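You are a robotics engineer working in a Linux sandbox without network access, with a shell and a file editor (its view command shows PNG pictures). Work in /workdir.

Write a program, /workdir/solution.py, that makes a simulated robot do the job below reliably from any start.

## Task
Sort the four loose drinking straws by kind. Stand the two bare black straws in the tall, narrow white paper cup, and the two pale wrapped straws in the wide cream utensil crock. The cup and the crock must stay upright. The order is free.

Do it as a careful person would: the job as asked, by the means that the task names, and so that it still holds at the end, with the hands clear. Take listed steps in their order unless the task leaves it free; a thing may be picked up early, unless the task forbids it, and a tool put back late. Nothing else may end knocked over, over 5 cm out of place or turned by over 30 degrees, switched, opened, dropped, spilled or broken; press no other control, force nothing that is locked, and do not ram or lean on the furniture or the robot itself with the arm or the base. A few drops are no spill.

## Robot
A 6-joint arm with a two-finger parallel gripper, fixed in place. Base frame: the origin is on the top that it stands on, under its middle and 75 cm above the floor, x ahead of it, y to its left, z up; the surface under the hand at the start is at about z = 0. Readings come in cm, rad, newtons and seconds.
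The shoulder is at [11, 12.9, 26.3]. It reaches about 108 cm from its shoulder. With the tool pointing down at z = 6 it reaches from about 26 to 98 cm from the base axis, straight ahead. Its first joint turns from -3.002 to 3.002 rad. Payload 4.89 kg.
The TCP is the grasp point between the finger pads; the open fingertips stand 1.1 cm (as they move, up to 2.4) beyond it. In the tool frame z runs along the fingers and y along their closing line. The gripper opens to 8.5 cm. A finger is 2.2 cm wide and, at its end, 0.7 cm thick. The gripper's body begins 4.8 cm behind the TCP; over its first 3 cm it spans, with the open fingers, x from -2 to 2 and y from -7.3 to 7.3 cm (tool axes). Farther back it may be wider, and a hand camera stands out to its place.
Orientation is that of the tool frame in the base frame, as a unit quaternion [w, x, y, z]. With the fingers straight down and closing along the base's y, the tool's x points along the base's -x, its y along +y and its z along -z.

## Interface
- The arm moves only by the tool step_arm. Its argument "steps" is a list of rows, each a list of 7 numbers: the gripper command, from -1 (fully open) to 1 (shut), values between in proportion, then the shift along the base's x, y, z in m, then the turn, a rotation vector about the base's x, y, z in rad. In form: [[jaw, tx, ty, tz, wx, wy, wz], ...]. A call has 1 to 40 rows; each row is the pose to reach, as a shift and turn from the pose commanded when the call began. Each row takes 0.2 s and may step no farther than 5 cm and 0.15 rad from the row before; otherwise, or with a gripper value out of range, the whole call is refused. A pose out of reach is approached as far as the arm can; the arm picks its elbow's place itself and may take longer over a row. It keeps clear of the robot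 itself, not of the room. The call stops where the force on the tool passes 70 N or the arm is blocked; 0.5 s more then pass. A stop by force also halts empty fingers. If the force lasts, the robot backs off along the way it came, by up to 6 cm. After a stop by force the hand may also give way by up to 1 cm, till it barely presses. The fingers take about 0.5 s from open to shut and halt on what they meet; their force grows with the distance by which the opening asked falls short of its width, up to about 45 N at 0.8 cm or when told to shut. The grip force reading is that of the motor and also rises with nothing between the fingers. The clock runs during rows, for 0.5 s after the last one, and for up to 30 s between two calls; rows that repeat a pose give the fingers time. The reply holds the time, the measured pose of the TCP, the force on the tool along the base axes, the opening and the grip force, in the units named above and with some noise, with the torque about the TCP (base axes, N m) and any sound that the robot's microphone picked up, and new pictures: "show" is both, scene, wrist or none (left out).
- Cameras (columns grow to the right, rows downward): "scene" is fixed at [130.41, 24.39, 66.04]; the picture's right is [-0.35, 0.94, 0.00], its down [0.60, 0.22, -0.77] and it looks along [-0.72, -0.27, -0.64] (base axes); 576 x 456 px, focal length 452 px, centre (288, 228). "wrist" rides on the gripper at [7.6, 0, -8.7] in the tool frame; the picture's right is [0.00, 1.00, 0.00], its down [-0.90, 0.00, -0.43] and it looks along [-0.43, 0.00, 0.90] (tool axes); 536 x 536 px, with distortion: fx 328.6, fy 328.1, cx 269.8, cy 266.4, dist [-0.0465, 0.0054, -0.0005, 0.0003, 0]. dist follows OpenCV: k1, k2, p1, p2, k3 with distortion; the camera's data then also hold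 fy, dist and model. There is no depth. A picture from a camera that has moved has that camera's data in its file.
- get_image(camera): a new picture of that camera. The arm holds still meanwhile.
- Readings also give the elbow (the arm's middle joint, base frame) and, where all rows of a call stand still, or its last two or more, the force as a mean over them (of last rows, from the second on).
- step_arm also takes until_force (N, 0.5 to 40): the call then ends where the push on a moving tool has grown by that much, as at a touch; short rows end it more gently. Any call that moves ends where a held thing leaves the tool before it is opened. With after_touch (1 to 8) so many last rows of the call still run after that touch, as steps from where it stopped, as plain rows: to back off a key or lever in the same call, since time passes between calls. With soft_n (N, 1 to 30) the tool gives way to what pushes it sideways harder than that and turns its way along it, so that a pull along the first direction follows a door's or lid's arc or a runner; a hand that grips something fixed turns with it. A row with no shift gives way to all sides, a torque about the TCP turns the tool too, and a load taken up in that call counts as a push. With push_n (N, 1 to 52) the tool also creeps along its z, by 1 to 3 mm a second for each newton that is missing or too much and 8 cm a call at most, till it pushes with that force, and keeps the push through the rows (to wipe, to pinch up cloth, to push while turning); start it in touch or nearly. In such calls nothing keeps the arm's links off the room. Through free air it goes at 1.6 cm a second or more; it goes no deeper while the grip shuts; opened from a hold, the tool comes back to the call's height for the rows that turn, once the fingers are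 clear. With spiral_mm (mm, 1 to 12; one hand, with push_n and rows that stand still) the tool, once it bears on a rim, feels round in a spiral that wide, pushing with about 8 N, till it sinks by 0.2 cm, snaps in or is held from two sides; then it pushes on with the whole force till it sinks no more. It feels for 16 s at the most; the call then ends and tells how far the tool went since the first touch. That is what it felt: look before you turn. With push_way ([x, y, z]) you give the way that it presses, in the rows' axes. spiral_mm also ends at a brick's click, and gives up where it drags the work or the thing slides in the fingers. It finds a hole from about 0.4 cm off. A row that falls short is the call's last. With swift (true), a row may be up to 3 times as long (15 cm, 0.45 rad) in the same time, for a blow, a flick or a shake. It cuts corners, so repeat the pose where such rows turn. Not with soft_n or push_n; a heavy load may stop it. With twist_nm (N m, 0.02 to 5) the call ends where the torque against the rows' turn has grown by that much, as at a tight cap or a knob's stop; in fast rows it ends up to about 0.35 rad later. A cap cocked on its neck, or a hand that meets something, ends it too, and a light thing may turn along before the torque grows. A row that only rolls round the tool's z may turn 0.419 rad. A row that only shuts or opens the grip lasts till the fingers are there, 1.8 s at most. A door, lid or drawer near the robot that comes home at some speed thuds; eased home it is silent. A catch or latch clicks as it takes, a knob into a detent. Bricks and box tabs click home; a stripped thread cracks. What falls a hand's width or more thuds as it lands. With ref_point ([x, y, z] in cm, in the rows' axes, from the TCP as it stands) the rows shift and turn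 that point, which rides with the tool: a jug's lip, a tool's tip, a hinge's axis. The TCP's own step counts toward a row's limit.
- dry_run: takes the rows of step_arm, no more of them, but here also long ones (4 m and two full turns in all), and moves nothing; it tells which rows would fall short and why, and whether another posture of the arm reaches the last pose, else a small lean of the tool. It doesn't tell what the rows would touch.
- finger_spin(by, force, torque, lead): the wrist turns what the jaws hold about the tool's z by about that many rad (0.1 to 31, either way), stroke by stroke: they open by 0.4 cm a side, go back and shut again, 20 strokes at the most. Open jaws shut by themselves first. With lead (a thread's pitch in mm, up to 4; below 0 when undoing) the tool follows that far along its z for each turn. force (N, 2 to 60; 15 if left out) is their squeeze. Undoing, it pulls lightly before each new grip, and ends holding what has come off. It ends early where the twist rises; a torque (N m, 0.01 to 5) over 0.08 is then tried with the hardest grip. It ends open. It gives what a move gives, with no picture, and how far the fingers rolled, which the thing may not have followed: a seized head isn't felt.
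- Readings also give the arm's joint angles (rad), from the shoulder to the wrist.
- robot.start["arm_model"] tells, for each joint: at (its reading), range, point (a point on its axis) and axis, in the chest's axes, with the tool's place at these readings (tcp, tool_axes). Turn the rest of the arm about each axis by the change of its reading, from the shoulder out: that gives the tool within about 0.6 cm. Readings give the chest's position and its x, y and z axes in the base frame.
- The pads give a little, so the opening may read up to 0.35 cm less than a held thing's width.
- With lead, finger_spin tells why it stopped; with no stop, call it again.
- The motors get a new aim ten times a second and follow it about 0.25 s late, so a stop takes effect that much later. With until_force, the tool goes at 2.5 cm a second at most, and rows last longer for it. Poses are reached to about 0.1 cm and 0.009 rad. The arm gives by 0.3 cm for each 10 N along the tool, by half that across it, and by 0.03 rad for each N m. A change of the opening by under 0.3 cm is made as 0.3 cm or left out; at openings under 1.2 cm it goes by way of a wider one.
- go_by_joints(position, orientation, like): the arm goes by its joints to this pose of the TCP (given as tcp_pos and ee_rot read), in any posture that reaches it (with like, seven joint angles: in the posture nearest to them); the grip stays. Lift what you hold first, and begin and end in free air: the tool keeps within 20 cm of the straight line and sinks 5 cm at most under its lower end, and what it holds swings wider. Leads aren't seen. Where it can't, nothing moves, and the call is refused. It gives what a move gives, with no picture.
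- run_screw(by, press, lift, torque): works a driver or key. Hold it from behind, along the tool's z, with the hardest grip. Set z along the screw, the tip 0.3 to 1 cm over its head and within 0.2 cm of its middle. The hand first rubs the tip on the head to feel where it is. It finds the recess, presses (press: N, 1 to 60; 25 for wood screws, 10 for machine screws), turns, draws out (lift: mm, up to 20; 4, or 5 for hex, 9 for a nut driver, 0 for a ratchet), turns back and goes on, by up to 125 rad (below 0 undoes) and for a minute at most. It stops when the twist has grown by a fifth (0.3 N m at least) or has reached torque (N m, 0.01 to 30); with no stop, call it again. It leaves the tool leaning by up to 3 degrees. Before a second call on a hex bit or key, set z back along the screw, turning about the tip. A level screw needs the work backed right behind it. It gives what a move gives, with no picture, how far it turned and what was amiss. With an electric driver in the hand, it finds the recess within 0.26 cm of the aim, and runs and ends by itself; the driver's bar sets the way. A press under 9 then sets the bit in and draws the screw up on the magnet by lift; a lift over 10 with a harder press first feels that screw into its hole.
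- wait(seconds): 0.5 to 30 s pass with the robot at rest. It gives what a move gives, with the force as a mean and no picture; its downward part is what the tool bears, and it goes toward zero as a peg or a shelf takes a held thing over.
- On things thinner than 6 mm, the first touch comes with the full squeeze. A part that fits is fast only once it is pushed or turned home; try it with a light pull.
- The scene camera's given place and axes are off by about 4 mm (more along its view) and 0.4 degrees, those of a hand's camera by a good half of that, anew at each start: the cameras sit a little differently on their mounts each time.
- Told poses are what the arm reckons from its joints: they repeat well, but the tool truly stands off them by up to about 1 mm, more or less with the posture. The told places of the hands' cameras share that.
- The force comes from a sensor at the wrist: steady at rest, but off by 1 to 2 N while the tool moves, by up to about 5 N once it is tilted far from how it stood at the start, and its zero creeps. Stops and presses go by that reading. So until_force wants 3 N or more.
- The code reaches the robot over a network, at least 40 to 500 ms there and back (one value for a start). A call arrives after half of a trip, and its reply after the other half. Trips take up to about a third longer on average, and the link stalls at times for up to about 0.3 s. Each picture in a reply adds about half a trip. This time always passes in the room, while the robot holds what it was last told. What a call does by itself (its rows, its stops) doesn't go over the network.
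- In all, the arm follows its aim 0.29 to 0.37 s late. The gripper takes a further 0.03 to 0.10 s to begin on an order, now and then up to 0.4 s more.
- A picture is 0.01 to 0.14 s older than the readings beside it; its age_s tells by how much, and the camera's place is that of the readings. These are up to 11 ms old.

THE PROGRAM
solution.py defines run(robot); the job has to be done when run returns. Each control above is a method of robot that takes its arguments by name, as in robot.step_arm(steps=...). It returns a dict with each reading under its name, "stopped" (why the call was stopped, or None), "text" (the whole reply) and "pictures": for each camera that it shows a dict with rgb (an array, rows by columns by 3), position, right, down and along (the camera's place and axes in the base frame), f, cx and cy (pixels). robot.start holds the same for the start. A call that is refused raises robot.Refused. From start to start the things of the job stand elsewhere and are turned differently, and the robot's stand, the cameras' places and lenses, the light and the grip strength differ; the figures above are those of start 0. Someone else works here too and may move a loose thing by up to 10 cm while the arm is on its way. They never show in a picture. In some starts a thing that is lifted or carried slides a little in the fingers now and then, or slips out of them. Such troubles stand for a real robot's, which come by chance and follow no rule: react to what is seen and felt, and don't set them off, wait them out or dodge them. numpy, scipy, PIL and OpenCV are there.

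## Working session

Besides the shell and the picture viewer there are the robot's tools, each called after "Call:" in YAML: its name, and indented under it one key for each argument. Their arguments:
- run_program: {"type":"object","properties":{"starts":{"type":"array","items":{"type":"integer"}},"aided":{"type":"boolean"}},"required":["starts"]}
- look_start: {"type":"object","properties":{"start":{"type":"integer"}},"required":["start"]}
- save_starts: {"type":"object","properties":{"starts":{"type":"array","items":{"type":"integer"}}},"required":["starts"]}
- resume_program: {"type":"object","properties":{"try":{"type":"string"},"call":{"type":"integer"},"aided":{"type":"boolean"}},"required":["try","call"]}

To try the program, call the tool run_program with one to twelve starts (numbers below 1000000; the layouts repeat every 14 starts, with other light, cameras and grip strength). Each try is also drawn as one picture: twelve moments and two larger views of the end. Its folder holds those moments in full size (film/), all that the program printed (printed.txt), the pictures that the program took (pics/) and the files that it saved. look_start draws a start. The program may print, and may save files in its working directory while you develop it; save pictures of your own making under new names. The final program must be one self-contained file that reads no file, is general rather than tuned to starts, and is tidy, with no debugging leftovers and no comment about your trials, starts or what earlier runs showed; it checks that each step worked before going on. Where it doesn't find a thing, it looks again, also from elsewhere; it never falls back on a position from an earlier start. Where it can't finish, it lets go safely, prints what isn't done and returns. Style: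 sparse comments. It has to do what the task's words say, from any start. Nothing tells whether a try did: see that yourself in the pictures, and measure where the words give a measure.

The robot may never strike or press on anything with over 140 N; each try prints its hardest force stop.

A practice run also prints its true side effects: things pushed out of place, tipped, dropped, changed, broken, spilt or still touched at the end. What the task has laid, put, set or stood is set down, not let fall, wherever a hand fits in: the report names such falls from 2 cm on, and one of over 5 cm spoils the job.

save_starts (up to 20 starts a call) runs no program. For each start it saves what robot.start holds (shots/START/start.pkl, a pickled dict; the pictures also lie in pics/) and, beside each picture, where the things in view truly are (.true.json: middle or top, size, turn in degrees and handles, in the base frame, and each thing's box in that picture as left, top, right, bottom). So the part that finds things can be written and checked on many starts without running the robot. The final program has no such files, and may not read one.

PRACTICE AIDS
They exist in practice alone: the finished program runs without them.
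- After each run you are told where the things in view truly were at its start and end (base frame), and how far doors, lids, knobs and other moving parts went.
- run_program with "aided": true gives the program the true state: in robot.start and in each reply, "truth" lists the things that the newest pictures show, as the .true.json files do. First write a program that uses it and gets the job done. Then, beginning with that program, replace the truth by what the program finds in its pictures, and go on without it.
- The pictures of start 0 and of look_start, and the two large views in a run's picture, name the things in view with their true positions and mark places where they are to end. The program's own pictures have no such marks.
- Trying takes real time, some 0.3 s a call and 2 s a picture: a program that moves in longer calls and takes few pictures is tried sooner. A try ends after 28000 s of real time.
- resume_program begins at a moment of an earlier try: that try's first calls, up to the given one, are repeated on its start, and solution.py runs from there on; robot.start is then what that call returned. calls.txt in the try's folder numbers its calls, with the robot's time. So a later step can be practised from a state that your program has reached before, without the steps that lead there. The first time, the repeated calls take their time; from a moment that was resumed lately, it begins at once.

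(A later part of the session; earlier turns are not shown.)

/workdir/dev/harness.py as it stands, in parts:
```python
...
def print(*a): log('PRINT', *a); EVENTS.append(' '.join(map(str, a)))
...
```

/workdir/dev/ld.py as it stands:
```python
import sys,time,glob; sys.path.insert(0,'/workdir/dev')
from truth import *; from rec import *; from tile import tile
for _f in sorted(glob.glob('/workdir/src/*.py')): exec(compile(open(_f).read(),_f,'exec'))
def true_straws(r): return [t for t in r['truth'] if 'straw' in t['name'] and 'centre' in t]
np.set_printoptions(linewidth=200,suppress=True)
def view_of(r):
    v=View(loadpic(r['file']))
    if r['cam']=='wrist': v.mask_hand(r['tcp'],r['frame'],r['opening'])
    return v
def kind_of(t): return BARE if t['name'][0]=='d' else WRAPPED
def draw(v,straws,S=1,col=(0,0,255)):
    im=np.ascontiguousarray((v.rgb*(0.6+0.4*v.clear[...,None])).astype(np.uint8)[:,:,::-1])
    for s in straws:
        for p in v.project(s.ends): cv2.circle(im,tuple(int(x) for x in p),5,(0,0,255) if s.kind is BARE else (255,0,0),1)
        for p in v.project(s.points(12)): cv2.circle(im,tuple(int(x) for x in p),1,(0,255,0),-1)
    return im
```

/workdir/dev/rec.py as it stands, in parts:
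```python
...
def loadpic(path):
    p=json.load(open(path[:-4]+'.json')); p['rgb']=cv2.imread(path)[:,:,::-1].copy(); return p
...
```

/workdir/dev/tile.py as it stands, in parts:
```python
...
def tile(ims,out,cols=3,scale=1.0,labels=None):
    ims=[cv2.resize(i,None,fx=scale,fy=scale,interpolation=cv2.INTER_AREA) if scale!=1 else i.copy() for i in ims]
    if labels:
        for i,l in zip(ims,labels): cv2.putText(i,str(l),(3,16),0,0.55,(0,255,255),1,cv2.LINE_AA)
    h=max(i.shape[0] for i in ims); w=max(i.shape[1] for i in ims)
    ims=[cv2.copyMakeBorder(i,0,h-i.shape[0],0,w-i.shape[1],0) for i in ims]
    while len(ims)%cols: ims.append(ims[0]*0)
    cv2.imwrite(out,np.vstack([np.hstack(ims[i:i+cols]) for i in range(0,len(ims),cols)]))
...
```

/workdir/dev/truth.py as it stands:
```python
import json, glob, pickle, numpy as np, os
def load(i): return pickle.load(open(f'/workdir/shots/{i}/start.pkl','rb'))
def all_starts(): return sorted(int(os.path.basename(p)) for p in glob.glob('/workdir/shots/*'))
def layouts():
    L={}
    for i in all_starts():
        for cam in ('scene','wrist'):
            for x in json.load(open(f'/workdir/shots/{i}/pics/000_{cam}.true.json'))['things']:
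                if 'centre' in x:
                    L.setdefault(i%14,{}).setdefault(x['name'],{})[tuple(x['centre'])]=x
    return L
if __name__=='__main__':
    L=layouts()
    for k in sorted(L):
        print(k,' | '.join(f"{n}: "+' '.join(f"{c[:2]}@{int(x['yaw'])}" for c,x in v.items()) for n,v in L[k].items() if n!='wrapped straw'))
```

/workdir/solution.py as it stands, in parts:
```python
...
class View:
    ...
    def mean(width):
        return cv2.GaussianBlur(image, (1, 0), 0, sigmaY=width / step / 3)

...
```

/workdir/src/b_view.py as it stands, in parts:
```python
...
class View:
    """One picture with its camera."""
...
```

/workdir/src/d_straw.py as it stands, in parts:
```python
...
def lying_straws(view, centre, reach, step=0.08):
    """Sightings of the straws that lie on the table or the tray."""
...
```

View /workdir/dev/t.png

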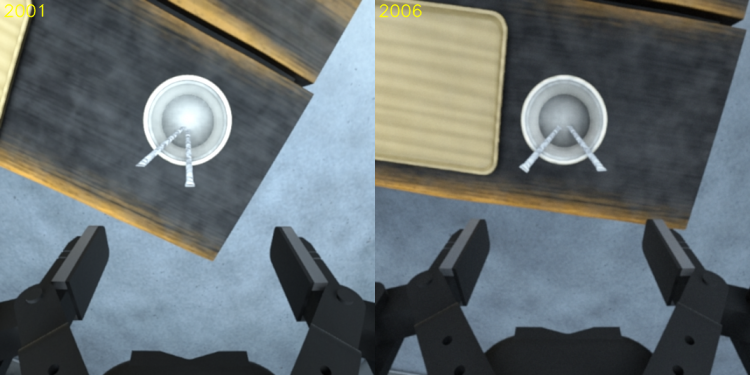

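View /workdir/runs/024_start2005/film.png

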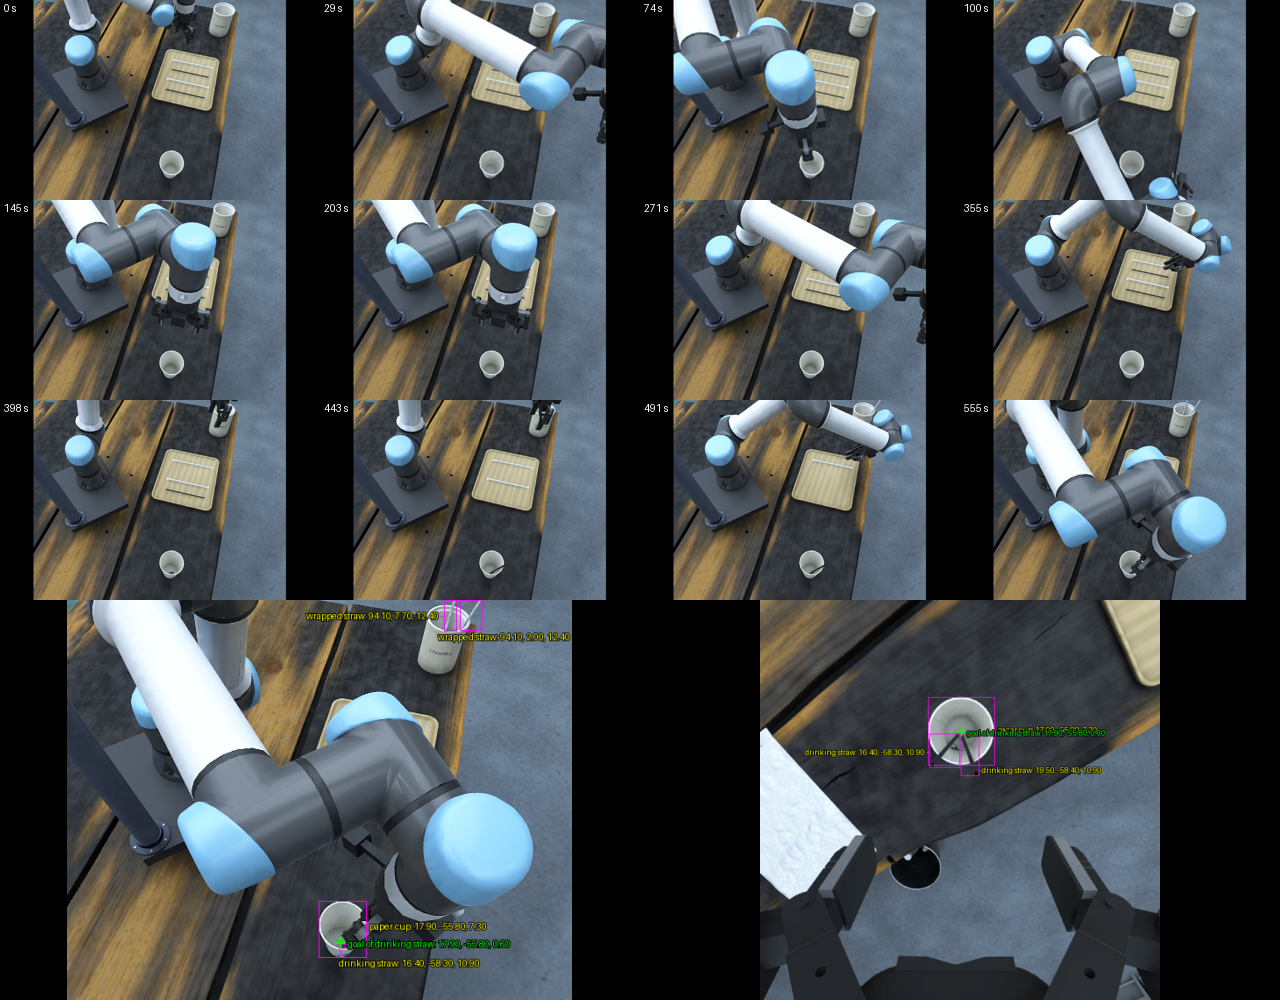

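```bash
cd /workdir; python - <<'E'
exec(open('/workdir/dev/ld.py').read())
ims=[];lab=[]
for k,c in (('019',(40,-60)),('024',(36,-62)),('058',(36,-62)),('029',(33,-60))):
    f=f'runs/024_start2005/pics/{k}_wrist.png'; v=View(loadpic(f))
    S=lying_straws(v,c,34 if k in('019','029') else 26); print(k,[(s.straw.kind.name,s.straw.ends.round(1).tolist(),round(s.straw.quality,2),s.true_ends) for s in S])
    ims.append(draw(v,[s.straw for s in S])); lab.append(k)
f=sorted(glob.glob('runs/024_start2005/pics/*scene.png'))[2]; ims.append(cv2.resize(cv2.imread(f),(536,536))); lab.append(os.path.basename(f))
tile(ims,'dev/t.png',3,0.9,lab)
E
```

```text
019 []
024 []
058 []
029 []
```

View /workdir/dev/t.png

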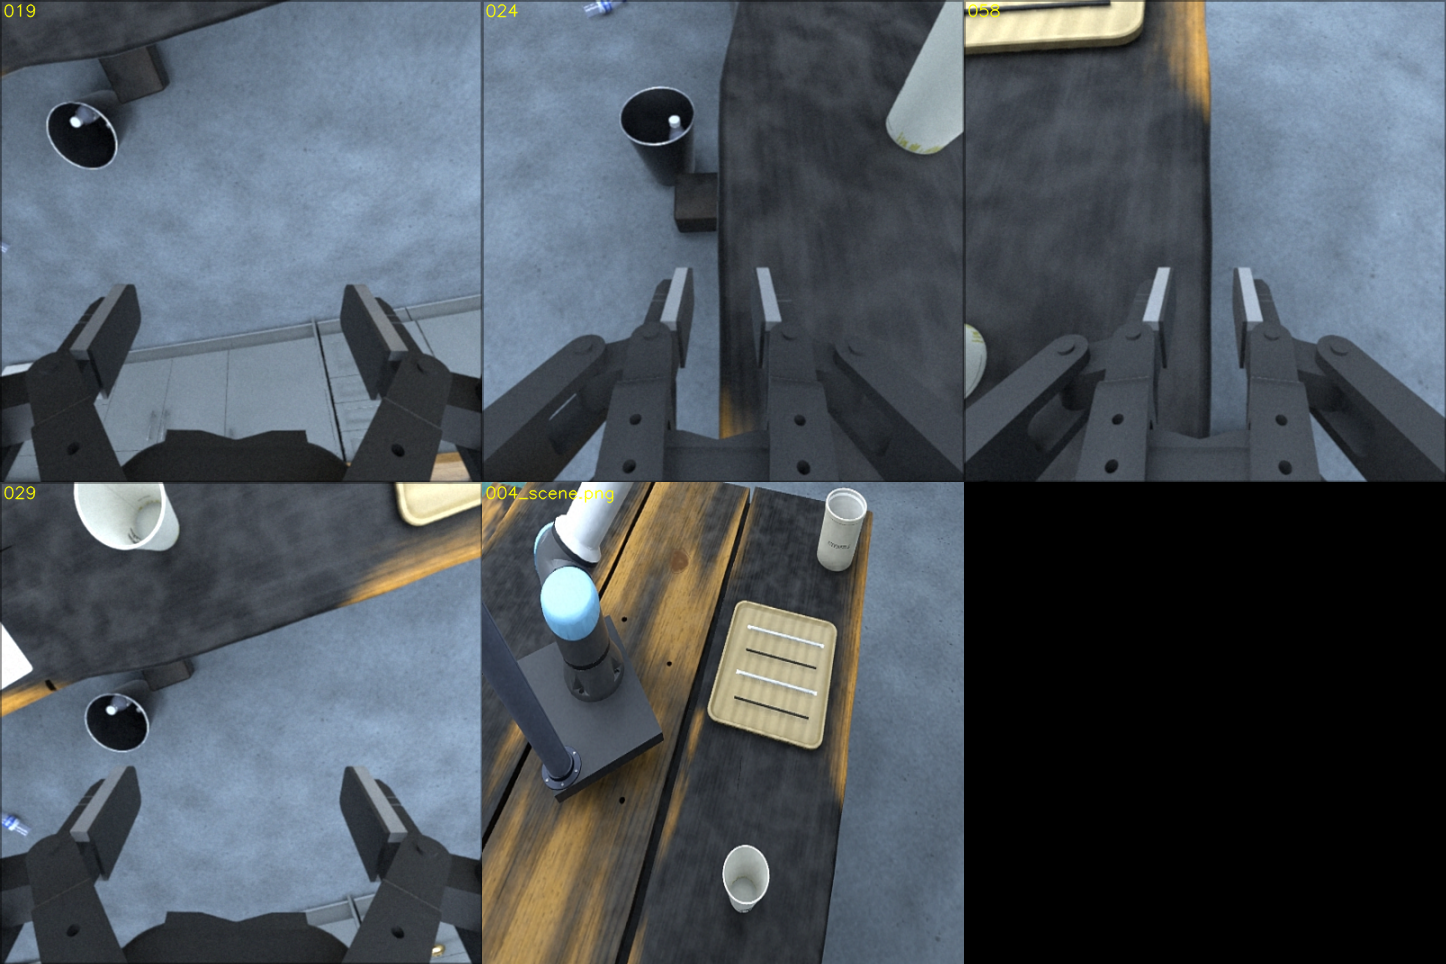

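```bash
cd /workdir; cp solution.py dev/good_024.py; cat > dev/t25.py <<'E'
exec(open('/workdir/dev/ld.py').read())
_ll=looks_like; LAST=[]
def looks_like(kind,rgb,flanks):
    r=_ll(kind,rgb,flanks)
    d=np.median(np.abs(np.log(flanks[0]+10)-np.log(flanks[1]+10)),0); l,rr=np.log(flanks.mean(-1)+10)
    if r: LAST.append((kind.name[0],np.median(rgb,0).round(),np.median(flanks,1).round().tolist(),round(float(np.median(abs(l-rr))),2),d.round(2)))
    return r
fs=sorted(glob.glob('runs/024_start2005/pics/*wrist.png'))
for f in fs:
    k=os.path.basename(f)[:3]
    if k not in ('014','016','019','024','029','058','097','128','157','054'): continue
    v=View(loadpic(f))
    for c in ((43.6,-59.7),(46.7,-71.9),(36,-62),(38,-58),(30,-65),(47,-81)):
        LAST.clear(); S=lying_straws(v,c,34)
        if S: print(k,c,[(s.straw.kind.name,s.straw.ends[:,:2].round(1).tolist(),round(s.straw.quality,2),s.true_ends) for s in S],LAST[-1:])
E
python dev/t25.py
```

```text
019 (47, -81) [('black straw', [[31.2, -69.6], [40.6, -60.7]], 0.96, [True, False])] [('b', array([35., 38., 43.], dtype=float32), [[88.0, 103.0, 119.0], [59.0, 64.0, 71.0]], 0.45, array([0.37, 0.45, 0.5 ], dtype=float32))]
058 (43.6, -59.7) [('black straw', [[52.3, -33.1], [39.5, -20.6]], 1.0, [True, False])] [('b', array([60., 67., 73.], dtype=float32), [[152.0, 164.0, 182.0], [94.0, 111.0, 129.0]], 0.37, array([0.41, 0.38, 0.37], dtype=float32))]
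058 (46.7, -71.9) [('black straw', [[28.5, -72.1], [45.9, -55.5]], 0.91, [True, True])] [('b', array([59., 63., 70.], dtype=float32), [[99.0, 109.0, 121.0], [94.0, 111.0, 128.0]], 0.33, array([0.29, 0.34, 0.37], dtype=float32))]
058 (36, -62) [('black straw', [[28.5, -72.1], [45.4, -56.1]], 0.92, [True, True])] [('b', array([33., 36., 41.], dtype=float32), [[95.0, 111.0, 130.0], [62.0, 68.0, 75.0]], 0.43, array([0.36, 0.43, 0.49], dtype=float32))]
058 (38, -58) [('black straw', [[52.3, -33.2], [39.5, -20.7]], 1.0, [True, False]), ('black straw', [[29.8, -71.1], [46.0, -55.3]], 0.92, [True, True])] [('b', array([31., 34., 39.], dtype=float32), [[96.0, 112.0, 131.0], [63.0, 68.0, 75.0]], 0.43, array([0.36, 0.43, 0.48], dtype=float32))]
058 (30, -65) [('black straw', [[28.5, -72.1], [45.9, -55.5]], 0.91, [True, True])] [('b', array([60., 67., 73.], dtype=float32), [[154.0, 167.0, 184.0], [95.0, 111.0, 129.0]], 0.37, array([0.43, 0.37, 0.38], dtype=float32))]
128 (43.6, -59.7) [('black straw', [[48.9, -41.6], [33.4, -26.6]], 1.0, [True, False])] [('b', array([34., 38., 42.], dtype=float32), [[87.0, 102.0, 119.0], [58.0, 63.0, 70.0]], 0.43, array([0.36, 0.43, 0.48], dtype=float32))]
128 (38, -58) [('black straw', [[48.8, -41.6], [33.5, -26.6]], 1.0, [True, False])] [('b', array([33., 36., 40.], dtype=float32), [[88.0, 104.0, 121.0], [59.0, 64.0, 71.0]], 0.43, array([0.36, 0.44, 0.48], dtype=float32))]
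128 (30, -65) [('black straw', [[49.1, -41.6], [33.4, -26.8]], 1.0, [True, False])] [('b', array([54., 58., 64.], dtype=float32), [[142.0, 156.0, 170.0], [85.0, 100.0, 116.0]], 0.42, array([0.47, 0.43, 0.38], dtype=float32))]
157 (43.6, -59.7) [('black straw', [[28.4, -72.1], [45.8, -55.6]], 0.91, [True, True])] [('b', array([55., 60., 67.], dtype=float32), [[153.0, 168.0, 184.0], [91.0, 106.0, 124.0]], 0.4, array([0.46, 0.4 , 0.4 ], dtype=float32))]
157 (46.7, -71.9) [('black straw', [[29.8, -71.0], [45.8, -55.4]], 0.93, [True, True])] [('b', array([30., 33., 37.], dtype=float32), [[91.0, 107.0, 124.0], [61.0, 66.0, 72.0]], 0.42, array([0.35, 0.43, 0.48], dtype=float32))]
157 (36, -62) [('black straw', [[28.5, -72.1], [45.8, -55.4]], 0.93, [True, True])] [('b', array([30., 34., 37.], dtype=float32), [[91.0, 107.0, 124.0], [60.0, 66.0, 73.0]], 0.43, array([0.36, 0.43, 0.48], dtype=float32))]
157 (38, -58) [('black straw', [[49.9, -30.8], [39.7, -20.9]], 0.98, [True, False]), ('black straw', [[28.5, -72.1], [45.8, -55.6]], 0.92, [True, True])] [('b', array([31., 34., 39.], dtype=float32), [[91.0, 107.0, 124.0], [60.0, 65.0, 72.0]], 0.43, array([0.36, 0.43, 0.48], dtype=float32))]
157 (30, -65) [('black straw', [[28.4, -72.2], [45.8, -55.6]], 0.91, [True, True])] [('b', array([55., 59., 66.], dtype=float32), [[144.0, 158.0, 174.0], [91.0, 106.0, 124.0]], 0.38, array([0.4 , 0.38, 0.4 ], dtype=float32))]
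157 (47, -81) [('black straw', [[28.4, -72.1], [43.2, -58.3]], 0.95, [True, True])] [('b', array([31., 35., 38.], dtype=float32), [[90.0, 106.0, 123.0], [61.0, 66.0, 73.0]], 0.42, array([0.35, 0.42, 0.48], dtype=float32))]
```

```bash
cd /workdir && md5sum solution.py dev/good_024.py && wc -l src/*.py solution.py && cat src/d_straw.py
```

```text
d54f23466d09937a575941572713a04b  solution.py
d54f23466d09937a575941572713a04b  dev/good_024.py
   117 src/a_head.py
    86 src/b_view.py
    90 src/c_vessel.py
   235 src/d_straw.py
   187 src/e_plan.py
    82 src/f_arm.py
   108 src/g_moves.py
   364 src/h_job.py
  1269 solution.py
  2538 total


# ---------------------------------------------------------------- finding the straws

def ramp(value, low, high):
    return np.clip((value - low) / (high - low), 0, 1)


def bands(image, step, core, flank, gap):
    """Means of a band along the rows' direction and of its two flanks; step is the rows' spacing in cm."""
    def mean(width):
        return cv2.GaussianBlur(image, (1, 0), 0, sigmaY=width / step / 3)

    shift = int(round(gap / step))
    sides = cv2.copyMakeBorder(mean(flank), shift, shift, 0, 0, cv2.BORDER_REPLICATE)
    return mean(core), sides[:-2 * shift], sides[2 * shift:]


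def straw_evidence(rgb, kind, step):
    """Where a straw runs along the rows: 0 to 1, with a small extra that peaks on its centre line."""
    red, green, blue = cv2.split(rgb)
    tint = bands(blue / (red + 1), step, 0.3, 0.3, 0.6)[0]
    if kind.pale:
        core, left, right = bands(np.log(np.minimum(red, blue) + 10), step, 0.5, 0.3, 0.7)
        contrast = core - np.maximum(left, right)
        return (ramp(contrast, 0.03, 0.12) + 0.3 * ramp(contrast, 0, 1.5)) * ramp(tint, 0.8, 0.9) * (core > 4.85)
    light = np.log((red + green + blue) / 3 + 10)
    core, left, right = bands(light, step, 0.45, 0.3, 0.6)
    shadow = np.minimum(left, right) - core
    # On a dark top a black straw shows only by the glint along its back.
    core, left, right = bands(light, step, 0.15, 0.15, 0.3)
    glint = np.minimum(core - (left + right) / 2, 2 * (core - np.maximum(left, right)))
    glint *= (core < 4.95) * ramp(tint, 0.75, 0.9)
    return np.maximum(ramp(shadow, 0.15, 0.4) + 0.3 * ramp(shadow, 0, 1.5),
                      ramp(glint, 0.06, 0.18) + 0.3 * ramp(glint, 0, 0.6))


def ribbon(view, straw, along, across):
    """Points on a band around a straw that faces the camera, and their pixels."""
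    normal = unit(np.cross(straw.axis, straw.middle - view.pos))
    points = straw.ends[0] + along[None, :, None] * straw.axis + across[:, None, None] * normal
    return points, view.project(points)


def best_line(evidence, weights, play):
    """Row at each column of the straight line that gathers most evidence; its ends stay play rows from the middle."""
    middle, columns = len(evidence) // 2, np.arange(evidence.shape[1])
    used = np.flatnonzero(weights)
    share = (columns - used[0]) / (used[-1] - used[0])
    offsets = square_grid(play, 1.0)
    rows = middle + offsets[:, :1] * (1 - share) + offsets[:, 1:] * share
    rows = np.clip(np.round(rows), 0, len(evidence) - 1).astype(int)
    return rows[np.argmax(evidence[rows[:, used], used].sum(1))]


def best_run(gain):
    total = np.r_[0, np.cumsum(gain)]
    last = int(np.argmax(total - np.minimum.accumulate(total)))
    return int(np.argmin(total[:last + 1])), last


@dataclass
class Sighting:
    """The stretch of a straw that one picture shows, and which of its ends are the straw's own."""
    straw: Straw
    eye: np.ndarray
    true_ends: list


def looks_like(kind, rgb, flanks):
    """Whether a line has a straw's colour and the same ground on both sides, unlike a crack or an edge."""
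    red, green, blue = np.median(rgb, 0)
    light = (red + green + blue) / 3
    left, right = np.log(flanks.mean(-1) + 10)
    if np.median(np.abs(left - right)) > 0.45:
        return False
    return light > 160 and blue > 0.88 * red if kind.pale else 22 < light < 110 and blue > 0.68 * red


def trace(view, guess, play=0.8):
    """Follow a straw in a picture from a guess of its place; None if there is none."""
    step, length = 0.05, np.linalg.norm(guess.ends[1] - guess.ends[0])
    along = np.arange(-7, length + 7, 0.1)
    points, uv = ribbon(view, guess, along, np.arange(-play - 1.5, play + 1.5, step))
    shown = view.shows(uv)
    rgb = cv2.blur(sample(view.rgb, uv), (3, 1))
    evidence = straw_evidence(rgb, guess.kind, step) * shown
    rows = best_line(evidence, (along > 0) & (along < length), int(play / step))
    columns = np.arange(len(along))
    profile = np.minimum(cv2.dilate(evidence, np.ones((3, 1), np.uint8))[rows, columns], 1)
    shown = shown[rows, columns]
    first, last = best_run(np.where(shown, profile - 0.35, -0.02))
    run = columns[first:last][shown[first:last]]
    if len(run) < 50:
        return None
    core, *flanks = (rgb[np.clip(rows[run] + int(side / step), 0, len(rgb) - 1), run] for side in (0, -0.9, 0.9))
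    if not looks_like(guess.kind, core, np.array(flanks)):
        return None
    true_ends = [bool(first > 8 and shown[first - 8:first].all()),
                 bool(last < len(along) - 8 and shown[last:last + 8].all())]
    ends = points[rows[[first, last - 1]], [first, last - 1]]
    return Sighting(Straw(guess.kind, ends, float(profile[run].mean())), view.pos, true_ends)


def line_candidates(view, centre, reach, step):
    """Straw-long lines on the table, by a matched filter turned through all directions."""
    ticks = np.arange(-reach, reach, step)
    uv = view.project(np.dstack([*np.meshgrid(ticks + centre[0], ticks + centre[1]),
                                 np.full((len(ticks),) * 2, LYING_Z)]))
    top_view = np.dstack([sample(view.rgb, uv), sample(view.clear, uv)])
    stride = 0.7
    size = (int(2 * reach / stride), len(ticks))
    found = []
    for angle in np.radians(np.arange(0, 180, 2.5)):
        basis = np.column_stack([heading(angle)[:2] * stride, heading(angle + np.pi / 2)[:2] * step])
        origin = reach - basis @ size / 2
        turned = cv2.warpAffine(top_view, np.c_[basis, origin] / step, size,
                                flags=cv2.INTER_LINEAR | cv2.WARP_INVERSE_MAP)
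        for kind in KINDS:
            evidence = np.minimum(straw_evidence(turned[..., :3], kind, step), 1) * (turned[..., 3] > 0.9)
            evidence = cv2.dilate(evidence, np.ones((2 * int(0.16 / step) + 1, 1), np.uint8))
            count = int(kind.length / stride) | 1
            kernel = np.r_[[-1.5] * 4, 0, 0, np.ones(count), 0, 0, [-1.5] * 4] / count
            score = cv2.filter2D(evidence, -1, np.float32(kernel)[None], borderType=cv2.BORDER_CONSTANT)
            for _ in range(8):
                _, best, _, (column, row) = cv2.minMaxLoc(score)
                if best < 0.42:
                    break
                score[max(row - int(0.6 / step), 0):row + int(0.6 / step), max(column - count, 0):column + count] = 0
                middle = lifted(centre - reach + origin + basis @ (column, row), LYING_Z)
                found.append(Straw(kind, middle + np.outer([-0.5, 0.5], heading(angle) * kind.length), best))
    return sorted(found, key=lambda straw: -straw.quality)


def runs_along(a, b, within):
    return np.median(b.distance(a.points(9))) < within


def lying_straws(view, centre, reach, step=0.08):
    """Sightings of the straws that lie on the table or the tray."""
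    tried, found = [], []
    for guess in line_candidates(view, np.asarray(centre[:2]), reach, step):
        if len(tried) == 24 or any(other.kind is guess.kind and runs_along(guess, other, 0.6) for other in tried):
            continue
        tried.append(guess)
        seen = trace(view, guess)
        seen = seen and trace(view, seen.straw)
        if seen is None:
            continue
        seen.straw.ends = view.on_level(view.project(seen.straw.ends), LYING_Z)
        share = np.linalg.norm(np.diff(seen.straw.ends, axis=0)) / guess.kind.length
        shortest = 0.85 if all(seen.true_ends) else 0.55
        if any(seen.true_ends) and shortest < share < 1.15 and seen.straw.quality > 0.85:
            found.append(seen)
    # The shadow beside a wrapped straw can pass for a black one, so wrapped ones come first.
    kept = []
    for seen in sorted(found, key=lambda seen: (not seen.straw.kind.pale, -seen.straw.quality)):
        if not any(runs_along(seen.straw, other.straw, 0.4 if other.straw.kind is seen.straw.kind else 1.1)
                   for other in kept):
            kept.append(seen)
    return kept


def locate(sightings):
    """The straw, at its full length, that best explains sightings from one or more places."""
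    newest = sightings[-1]
    kind, axis = newest.straw.kind, newest.straw.axis

    def misfit(values):
        ends = values.reshape(2, 3)
        errors = [(np.linalg.norm(ends[1] - ends[0]) - kind.length) / 0.15,
                  (ends[:, 2].mean() - LYING_Z) / 1.0, (ends[1, 2] - ends[0, 2]) / 1.0]
        for seen in sightings:
            order = slice(None, None, 1 if seen.straw.axis @ axis > 0 else -1)
            rays = unit(seen.straw.ends[order] - seen.eye)
            normal = unit(np.cross(*rays))
            for end, ray, is_true in zip(ends - seen.eye, rays, seen.true_ends[order]):
                noise = 0.012 * np.linalg.norm(end) * (0.6 if seen is newest else 1.0)
                errors += [end @ normal / noise, is_true * (end @ np.cross(normal, ray)) / noise]
        return errors

    fit = optimize.least_squares(misfit, newest.straw.ends.ravel(), loss="soft_l1")
    return Straw(kind, fit.x.reshape(2, 3), newest.straw.quality)


def held_tip(view, free):
    """Tip of a held straw's free part as it shows against a vessel, taken to have turned about the pinch; or None."""
    step, length = 0.05, np.linalg.norm(free.ends[1] - free.ends[0])
    along = np.arange(6, length + 8, 0.1)
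    _, uv = ribbon(view, free, along, np.arange(-2.5, 2.5, step))
    red, green, blue = cv2.split(np.log(cv2.blur(sample(view.rgb, uv), (3, 1)) + 10))
    core, left, right = bands(3 * (blue - red) if free.kind.pale else -green / 3, step, 0.4, 0.3, 0.7)
    full = 0.12 if free.kind.pale else 0.3
    rows = best_line((core - np.maximum(left, right)).clip(0, 1.5 * full), along < length, 25)
    line = rows, np.arange(len(along))
    profile = ramp(core - np.minimum(left, right), full / 4, full)[line]
    backed = (np.maximum(*bands(red, step, 0.4, 0.3, 0.7)[1:]) > 4.3)[line] & view.shows(uv[line])
    first, last = best_run(np.where(backed, profile - 0.55, -0.1))
    if last - first < 15 or backed[last:last + 5].sum() < 5:
        return None
    ray = view.rays(uv[line][last - 1])[0]
    nearest = view.pos + ray * ((free.ends[0] - view.pos) @ ray)
    return nearest + ray * np.sqrt(length ** 2 - np.sum((nearest - free.ends[0]) ** 2))


def standing_straws(view, kind, xy):
    """Up to two straws that stand on their vessel's floor and lean on its rim, seen from above."""
    shape = kind.home
    feet = square_grid(shape.floor_radius, 0.6)
    feet = feet[np.linalg.norm(feet, axis=1) < shape.floor_radius]
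    feet = (np.c_[feet, np.zeros(len(feet))] + lifted(xy, shape.floor))[:, None]
    rests = lifted(xy, shape.height) + (shape.mouth - kind.width / 2) * heading(np.radians(np.arange(0, 360, 3)))
    feet, axes = (v.reshape(-1, 3) for v in np.broadcast_arrays(feet, unit(rests - feet)))
    normals = np.cross(axes, unit(feet - view.pos))
    broadside = np.linalg.norm(normals, axis=1) > 0.1
    feet, axes, normals = feet[broadside], axes[broadside], unit(normals[broadside])
    # A black straw shows against the cup's wall, a wrapped one by its tint and where it stands out over the rim.
    top = kind.length - 0.7 if kind.pale else shape.height - 1.5
    points = feet[:, None] + axes[:, None] * np.linspace(3, top, 16)[:, None]
    soft = np.log(cv2.GaussianBlur(view.rgb, (0, 0), 0.8) + 10)
    cues = np.dstack([soft[..., 2], 3 * (soft[..., 2] - soft[..., 0])]) if kind.pale else -soft[..., 1:2] / 3
    core, left, right = (sample(cues, view.project(points + side * normals[:, None])) for side in (0, -0.7, 0.7))
    ridge = (core - np.maximum(left, right)).reshape(*points.shape[:2], -1).max(-1)
    crossing = points + (view.pos - points) * (shape.height - points[..., 2:]) / (view.pos[2] - points[..., 2:])
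    exposed = (points[..., 2] > shape.height) | (np.linalg.norm(crossing[..., :2] - xy, axis=-1) < shape.mouth)
    evidence = (ramp(ridge, 0.04, 0.14) + 0.1 * ramp(ridge, 0, 1)) * exposed
    found = []
    while len(found) < 2:
        score = evidence.sum(1) / np.maximum(exposed.sum(1), 10)
        best = int(np.argmax(score))
        if score[best] < 0.65:
            break
        found.append(Straw(kind, feet[best] + np.outer([0, kind.length], axes[best]), float(score[best])))
        evidence *= np.abs((points - feet[best]) @ normals[best]) > kind.width
    return found
```

```bash
cd /workdir && cat src/h_job.py && cat dev/t25.py
```

```text
# ---------------------------------------------------------------- the job

class Job:
    def __init__(self, robot):
        self.arm = Arm(robot)
        self.troubles = (Setback, robot.Refused)
        self.vessels = {kind: Vessel(kind) for kind in (WRAPPED, BARE)}
        self.leads = []
        self.failed = []
        self.held = None
        self.grasp = None
        self.slipped = []

    def located(self):
        return [vessel for vessel in self.vessels.values() if vessel.xy is not None]

    def posts(self, without=None):
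        return [post for vessel in self.located() if vessel is not without for post in vessel.posts()]

    def missing(self):
        return {kind: 2 - len(vessel.straws) for kind, vessel in self.vessels.items() if len(vessel.straws) < 2}

    def add_lead(self, point):
        self.leads = [point] + [lead for lead in self.leads if np.linalg.norm((lead - point)[:2]) > 14]

    # Moving

    def check_hold(self):
        if self.held is not None and self.arm.opening < 0.3:
            lost, self.held = self.held, None
            self.slipped.append(lost.kind)
            self.add_lead(self.arm.tcp + self.arm.frame @ lost.middle)
            raise Setback(f"the {lost.kind.name} slipped out of the fingers")

    def check_move(self, stopped):
        self.check_hold()
        if stopped:
            raise Setback(f"the arm stopped: {stopped}")

    def route(self, q):
        return None if q is None else self.arm.body.route(self.arm.joints, q, self.posts(), spheres_of(self.held))

    def go(self, q):
        path = self.route(q)
        if path is None:
            raise Setback("no clear way to go")
        self.check_move(self.arm.follow(path))

    def slide(self, tcp, frame=None):
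        self.check_move(self.arm.slide(tcp, frame))

    def feel(self, tcp, frame, step):
        """Move until something is touched; tells whether that happened."""
        touched = self.arm.slide(tcp, frame, step, until_force=3)
        self.check_hold()
        return bool(touched)

    def look_down(self, target, turn=0.0):
        """A wrist picture of a point from above, or None where the arm can't get there."""
        path = self.route(plan_look(self.arm, target, self.posts(), self.held, turn))
        if path is None:
            return None
        if self.held is None:
            self.arm.set_jaw(8.5)
        self.check_move(self.arm.follow(path))
        return self.arm.look("wrist")

    # Vessels

    def taken(self, xy, vessel):
        return any(other is not vessel and np.linalg.norm(other.xy - xy) < 10 for other in self.located())

    def vessel_spots(self, vessel):
        if vessel.xy is not None:
            yield vessel.xy
        for xy, match in vessels_anywhere(self.arm.look("scene"), vessel.shape)[:4]:
            if match > 0.3 and not self.taken(xy, vessel):
                yield xy
        yield from sweep_spots([*self.leads, *self.scene_leads(), self.arm.tcp][0])

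    def find_vessel(self, vessel):
        """Find a vessel standing upright; returns a picture of it from above, or None."""
        for spot in self.vessel_spots(vessel):
            for _ in range(2):
                view = self.look_down(lifted(spot, 10))
                if view is None:
                    break
                xy, match = vessel_near(view, vessel.shape, spot[:2], 6)
                if match < 0.5:
                    xy, match = next(iter(vessels_anywhere(view, vessel.shape)), (xy, 0.0))
                if match < 0.35 or self.taken(xy, vessel):
                    break
                if match >= 0.5 and np.linalg.norm(xy - spot[:2]) < 5:
                    vessel.move_to(xy)
                    return view
                spot = xy
        vessel.xy, vessel.straws = None, []
        print(f"no upright {vessel.shape.name} is to be seen")
        return None

    def inspect(self, vessel, expected=0):
        """Find the straws that stand in a vessel, from more sides while there are fewer than expected."""
        view = self.find_vessel(vessel)
        if view is None:
            return
        straws = standing_straws(view, vessel.kind, vessel.xy)
        for turn in (1.0, -1.0):
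            view = self.look_down(lifted(vessel.xy, 10), turn) if len(straws) < expected else None
            if view is not None:
                xy, match = vessel_near(view, vessel.shape, vessel.xy, 2)
                if match > 0.4:
                    straws = max(straws, standing_straws(view, vessel.kind, xy), key=len)
        vessel.straws = straws

    def watch_vessels(self):
        """Follow vessels that the scene camera shows in a new place; tells whether any has moved."""
        view, moved = self.arm.look("scene"), []
        for vessel in self.located():
            xy, match = vessel_near(view, vessel.shape, vessel.xy, 12)
            if match > 0.55 and np.linalg.norm(xy - vessel.xy) > 4 and not self.taken(xy, vessel):
                vessel.move_to(xy)
                moved.append(vessel)
        for vessel in moved:
            self.inspect(vessel, len(vessel.straws))
        return bool(moved)

    # Loose straws

    def loose_in(self, view, centre, reach, step=0.08):
        for vessel in self.located():
            view.mask_vessel(vessel)
        return [seen for seen in lying_straws(view, centre, reach, step) if in_reach(seen.straw.middle)]

    def scene_leads(self):
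        """Middles of the groups of straws that the scene camera seems to show."""
        found = self.loose_in(self.arm.look("scene"), (55, 0), 68, step=0.15)
        middles = np.array([seen.straw.middle for seen in found])
        spots = []
        while len(middles):
            near = np.linalg.norm(middles - middles[0], axis=1) < 23
            spots.append(middles[near].mean(0))
            middles = middles[~near]
        return spots

    def failures(self, straw):
        return sum(kind is straw.kind and straw.distance(point) < 2.5 for kind, point in self.failed)

    def search(self, spots):
        for spot in list(spots):
            view = self.look_down(lifted(spot, LYING_Z))
            found = [] if view is None else self.loose_in(view, spot, 34)
            found = [seen for seen in found if self.failures(seen.straw) < 4
                     and self.vessels[seen.straw.kind].xy is not None]
            if found:
                self.add_lead(np.mean([seen.straw.middle for seen in found], 0))
                return min(found, key=lambda seen: (self.failures(seen.straw), -sum(seen.true_ends),
                                                    seen.straw.quality < 0.93, seen.straw.kind.pale))
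        return None

    def next_straw(self):
        """A loose straw; None once both vessels are seen to be complete or no straw can be found."""
        while self.slipped:
            vessel = self.vessels[self.slipped.pop()]
            self.inspect(vessel, len(vessel.straws))
        seen = self.search(self.leads)
        if seen is None:
            for vessel in self.vessels.values():
                self.inspect(vessel, 2 if self.leads else 0)
            if any(vessel.kind in self.missing() for vessel in self.located()):
                seen = self.search(self.scene_leads()) or self.search(sweep_spots([*self.leads, self.arm.tcp][0]))
        return seen

    # Picking up

    def line_up(self, seen):
        """Hover over a straw until a fresh picture agrees with the planned grasp."""
        sightings, neighbours, settled = [seen], [], False
        kind = seen.straw.kind
        self.watch_vessels()
        for _ in range(5):
            straw = locate(sightings)
            self.grasp = grasp = plan_grasp(self.arm, straw, self.posts(), neighbours,
                                            [point for _, point in self.failed])
            if grasp is None:
                self.failed.append((kind, straw.middle))
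                raise Setback(f"the {kind.name} can't be reached")
            if settled and np.abs(grasp.hover - self.arm.joints).max() < 0.2:
                return
            self.arm.set_jaw(2.6)
            self.go(grasp.hover)
            if self.watch_vessels():
                settled = False
                continue
            found = self.loose_in(self.arm.look("wrist"), straw.middle, 26)
            seen = min((seen for seen in found if seen.straw.kind is kind), default=None,
                       key=lambda seen: np.mean(straw.distance(seen.straw.points(9))))
            if seen is None:
                break
            neighbours = [other.straw for other in found if other is not seen]
            unmoved = np.linalg.norm((locate([seen]).middle - straw.middle)[:2]) < 1.5
            sightings = sightings[-1:] + [seen] if unmoved else [seen]
            settled = unmoved and any(seen.true_ends)
        self.failed.append((kind, grasp.pinch))
        raise Setback(f"the {kind.name} isn't where it was")

    def roll_clear(self, grasp, on_rim):
        """Roll a straw away from a rim on which one finger has landed."""
        away = 3.2 * grasp.frame[:, 1]
        self.slide(on_rim + UP)
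        self.arm.grip(2.6)
        self.slide(on_rim + UP + away)
        if self.feel(on_rim + away - 0.5 * UP, grasp.frame, 0.25):
            away = -away
        self.slide(self.arm.tcp + UP * 1.5)
        self.slide(on_rim + UP)
        self.feel(on_rim - UP, grasp.frame, 0.25)
        self.arm.slide(self.arm.tcp + away, step=0.14, push_n=3, push_way=[0, 0, -1])

    def pick(self, seen):
        arm = self.arm
        self.line_up(seen)
        grasp, kind = self.grasp, seen.straw.kind
        arm.set_jaw(1.8 if self.failures(grasp.straw) else 2.6)
        self.failed.append((kind, grasp.pinch))
        self.slide(grasp.tcp + UP * HOVER, grasp.frame)
        self.slide(grasp.tcp + UP * 2.0, grasp.frame)
        touched = self.feel(grasp.tcp - UP * min(1.5, grasp.pinch[2] + 0.4), grasp.frame, 0.25)
        rise = (arm.tcp - grasp.tcp)[2]
        self.slide(arm.tcp + UP * 0.1)
        arm.grip(0)
        opening = arm.opening
        if not 0.3 < opening < 0.95:
            if opening <= 0.3 and rise > 0.5:
                self.roll_clear(grasp, grasp.tcp + UP * rise)
            raise Setback(f"the fingers closed to {opening:.1f} cm, not on one {kind.name}")
        tip = grasp.straw.ends[1]
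        seen = trace(arm.look("wrist"), Straw(kind, np.array([grasp.pinch + 3 * grasp.straw.axis, tip])))
        if seen is None or seen.true_ends[1] and np.linalg.norm(seen.straw.ends[1] - tip) > 2.5:
            raise Setback(f"the {kind.name} doesn't lie in the fingers as planned")
        self.failed.pop()
        ends = grasp.straw.ends.copy()
        if touched and abs(rise) < 0.8:
            ends[:, 2] += rise
        ends = (ends - arm.tcp) @ arm.frame
        ends[:, 1] -= ((grasp.pinch - arm.tcp) @ arm.frame)[1]
        self.held = Straw(kind, ends)
        self.slide(arm.tcp + UP * HOVER)
        self.go(arm.body.raised(arm.joints, 21))

    # Standing

    def check_tip(self, view):
        """Tells whether the held straw's tip shows where it should; takes note of a straw that has turned."""
        arm, held, kind = self.arm, self.held, self.held.kind
        free = held.ends[1] - np.outer([kind.free, 0], held.axis)
        tip = held_tip(view, Straw(kind, arm.tcp + free @ arm.frame.T))
        if tip is None:
            return False
        tip = (tip - arm.tcp) @ arm.frame
        if np.linalg.norm(tip - free[1]) < 1.2:
            return True
        self.held = Straw(kind, tip - np.outer([kind.length, 0], unit(tip - free[0])))
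        return False

    def approach(self, vessel, tried):
        """Bring the held straw's tip near the mouth, by an untried way; returns a placing that fits the picture."""
        for _ in range(5):
            if vessel.xy is None:
                break
            placings = plan_placings(self.arm, self.held, vessel, self.posts(without=vessel))
            placings.sort(key=lambda p: sum(p.frame[:, 2] @ other.frame[:, 2] > 0.97 for other in tried))
            placing = next((p for p in placings[:12] if self.route(p.survey) is not None), None)
            if placing is None:
                raise Setback(f"the {vessel.shape.name} can't be reached")
            self.go(placing.survey)
            tried.append(placing)
            view = self.arm.look("wrist")
            xy, match = vessel_near(view, vessel.shape, vessel.xy, 3)
            if match < 0.35 or np.linalg.norm(xy - vessel.xy) > 2:
                self.find_vessel(vessel)
                continue
            placing.tcp += lifted(xy - vessel.xy, 0)
            vessel.move_to(xy)
            if self.check_tip(view):
                return placing
        raise Setback(f"the {vessel.kind.name} can't be lined up with the {vessel.shape.name}")

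    def lower(self, vessel, placing):
        """Lower the straw through the mouth; tells whether its tip is down at the floor."""
        depth = vessel.shape.height - vessel.shape.floor
        self.slide(placing.tcp + UP * (depth + 2), placing.frame)
        if self.feel(placing.tcp + UP * (depth - 4), placing.frame, 0.5):
            return False
        xy, match = vessel_near(self.arm.look("wrist"), vessel.shape, vessel.xy, 3)
        if match < 0.2 or np.linalg.norm(xy - vessel.xy) > 1.2:
            return False
        # A light cup that overhangs a crack tips if its floor is pressed, so stop just short of it.
        if self.feel(placing.tcp + UP * 0.7, placing.frame, 0.5):
            self.slide(self.arm.tcp + UP * 0.2)
        return (self.arm.tcp - placing.tcp)[2] < 3.0

    def place(self):
        arm, vessel, tried = self.arm, self.vessels[self.held.kind], []
        for _ in range(3):
            placing = self.approach(vessel, tried)
            if self.lower(vessel, placing):
                self.held = None
                arm.grip(3.2)
                self.slide(arm.tcp - 10 * placing.frame[:, 2])
                before = len(vessel.straws)
                self.inspect(vessel, min(before + 1, 2))
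                if len(vessel.straws) <= before:
                    self.add_lead(placing.tcp)
                    raise Setback(f"the {vessel.kind.name} isn't seen standing in the {vessel.shape.name}")
                return
            self.slide(lifted(arm.tcp, placing.tcp[2] + vessel.shape.height + 3))
            self.find_vessel(vessel)
        raise Setback(f"the {vessel.kind.name} doesn't go down into the {vessel.shape.name}")

    # Putting things right

    def put_down(self, go_back):
        arm, grasp = self.arm, self.grasp
        self.failed.append((grasp.straw.kind, grasp.pinch))
        if go_back:
            if 10 < arm.tcp[2] < 36:
                self.slide(lifted(arm.tcp, 38))
            self.go(grasp.hover)
        self.feel(lifted(arm.tcp, grasp.tcp[2] - 1.0), arm.frame, 0.4)
        self.held = None

    def recover(self):
        """Lay down what is held, if possible where it came from, and take the hand up and away."""
        for go_back in (True, True, False):
            try:
                if self.held is not None:
                    self.put_down(go_back)
                self.arm.grip(3.2)
                self.arm.slide(self.arm.tcp + UP * HOVER)
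                return
            except self.troubles as trouble:
                print(trouble)

    def run(self):
        for _ in range(20):
            try:
                seen = self.next_straw()
                if seen is None:
                    break
                self.pick(seen)
                self.place()
            except self.troubles as trouble:
                print(trouble)
                self.recover()
        for kind, count in self.missing().items():
            print(f"Not done: {count} {kind.name}(s) not seen standing in the {kind.home.name}.")
        if not self.missing():
            print("Done: two black straws stand in the cup and two wrapped straws in the crock.")


def run(robot):
    Job(robot).run()
exec(open('/workdir/dev/ld.py').read())
_ll=looks_like; LAST=[]
def looks_like(kind,rgb,flanks):
    r=_ll(kind,rgb,flanks)
    d=np.median(np.abs(np.log(flanks[0]+10)-np.log(flanks[1]+10)),0); l,rr=np.log(flanks.mean(-1)+10)
    if r: LAST.append((kind.name[0],np.median(rgb,0).round(),np.median(flanks,1).round().tolist(),round(float(np.median(abs(l-rr))),2),d.round(2)))
    return r
fs=sorted(glob.glob('runs/024_start2005/pics/*wrist.png'))
for f in fs:
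    k=os.path.basename(f)[:3]
    if k not in ('014','016','019','024','029','058','097','128','157','054'): continue
    v=View(loadpic(f))
    for c in ((43.6,-59.7),(46.7,-71.9),(36,-62),(38,-58),(30,-65),(47,-81)):
        LAST.clear(); S=lying_straws(v,c,34)
        if S: print(k,c,[(s.straw.kind.name,s.straw.ends[:,:2].round(1).tolist(),round(s.straw.quality,2),s.true_ends) for s in S],LAST[-1:])
```

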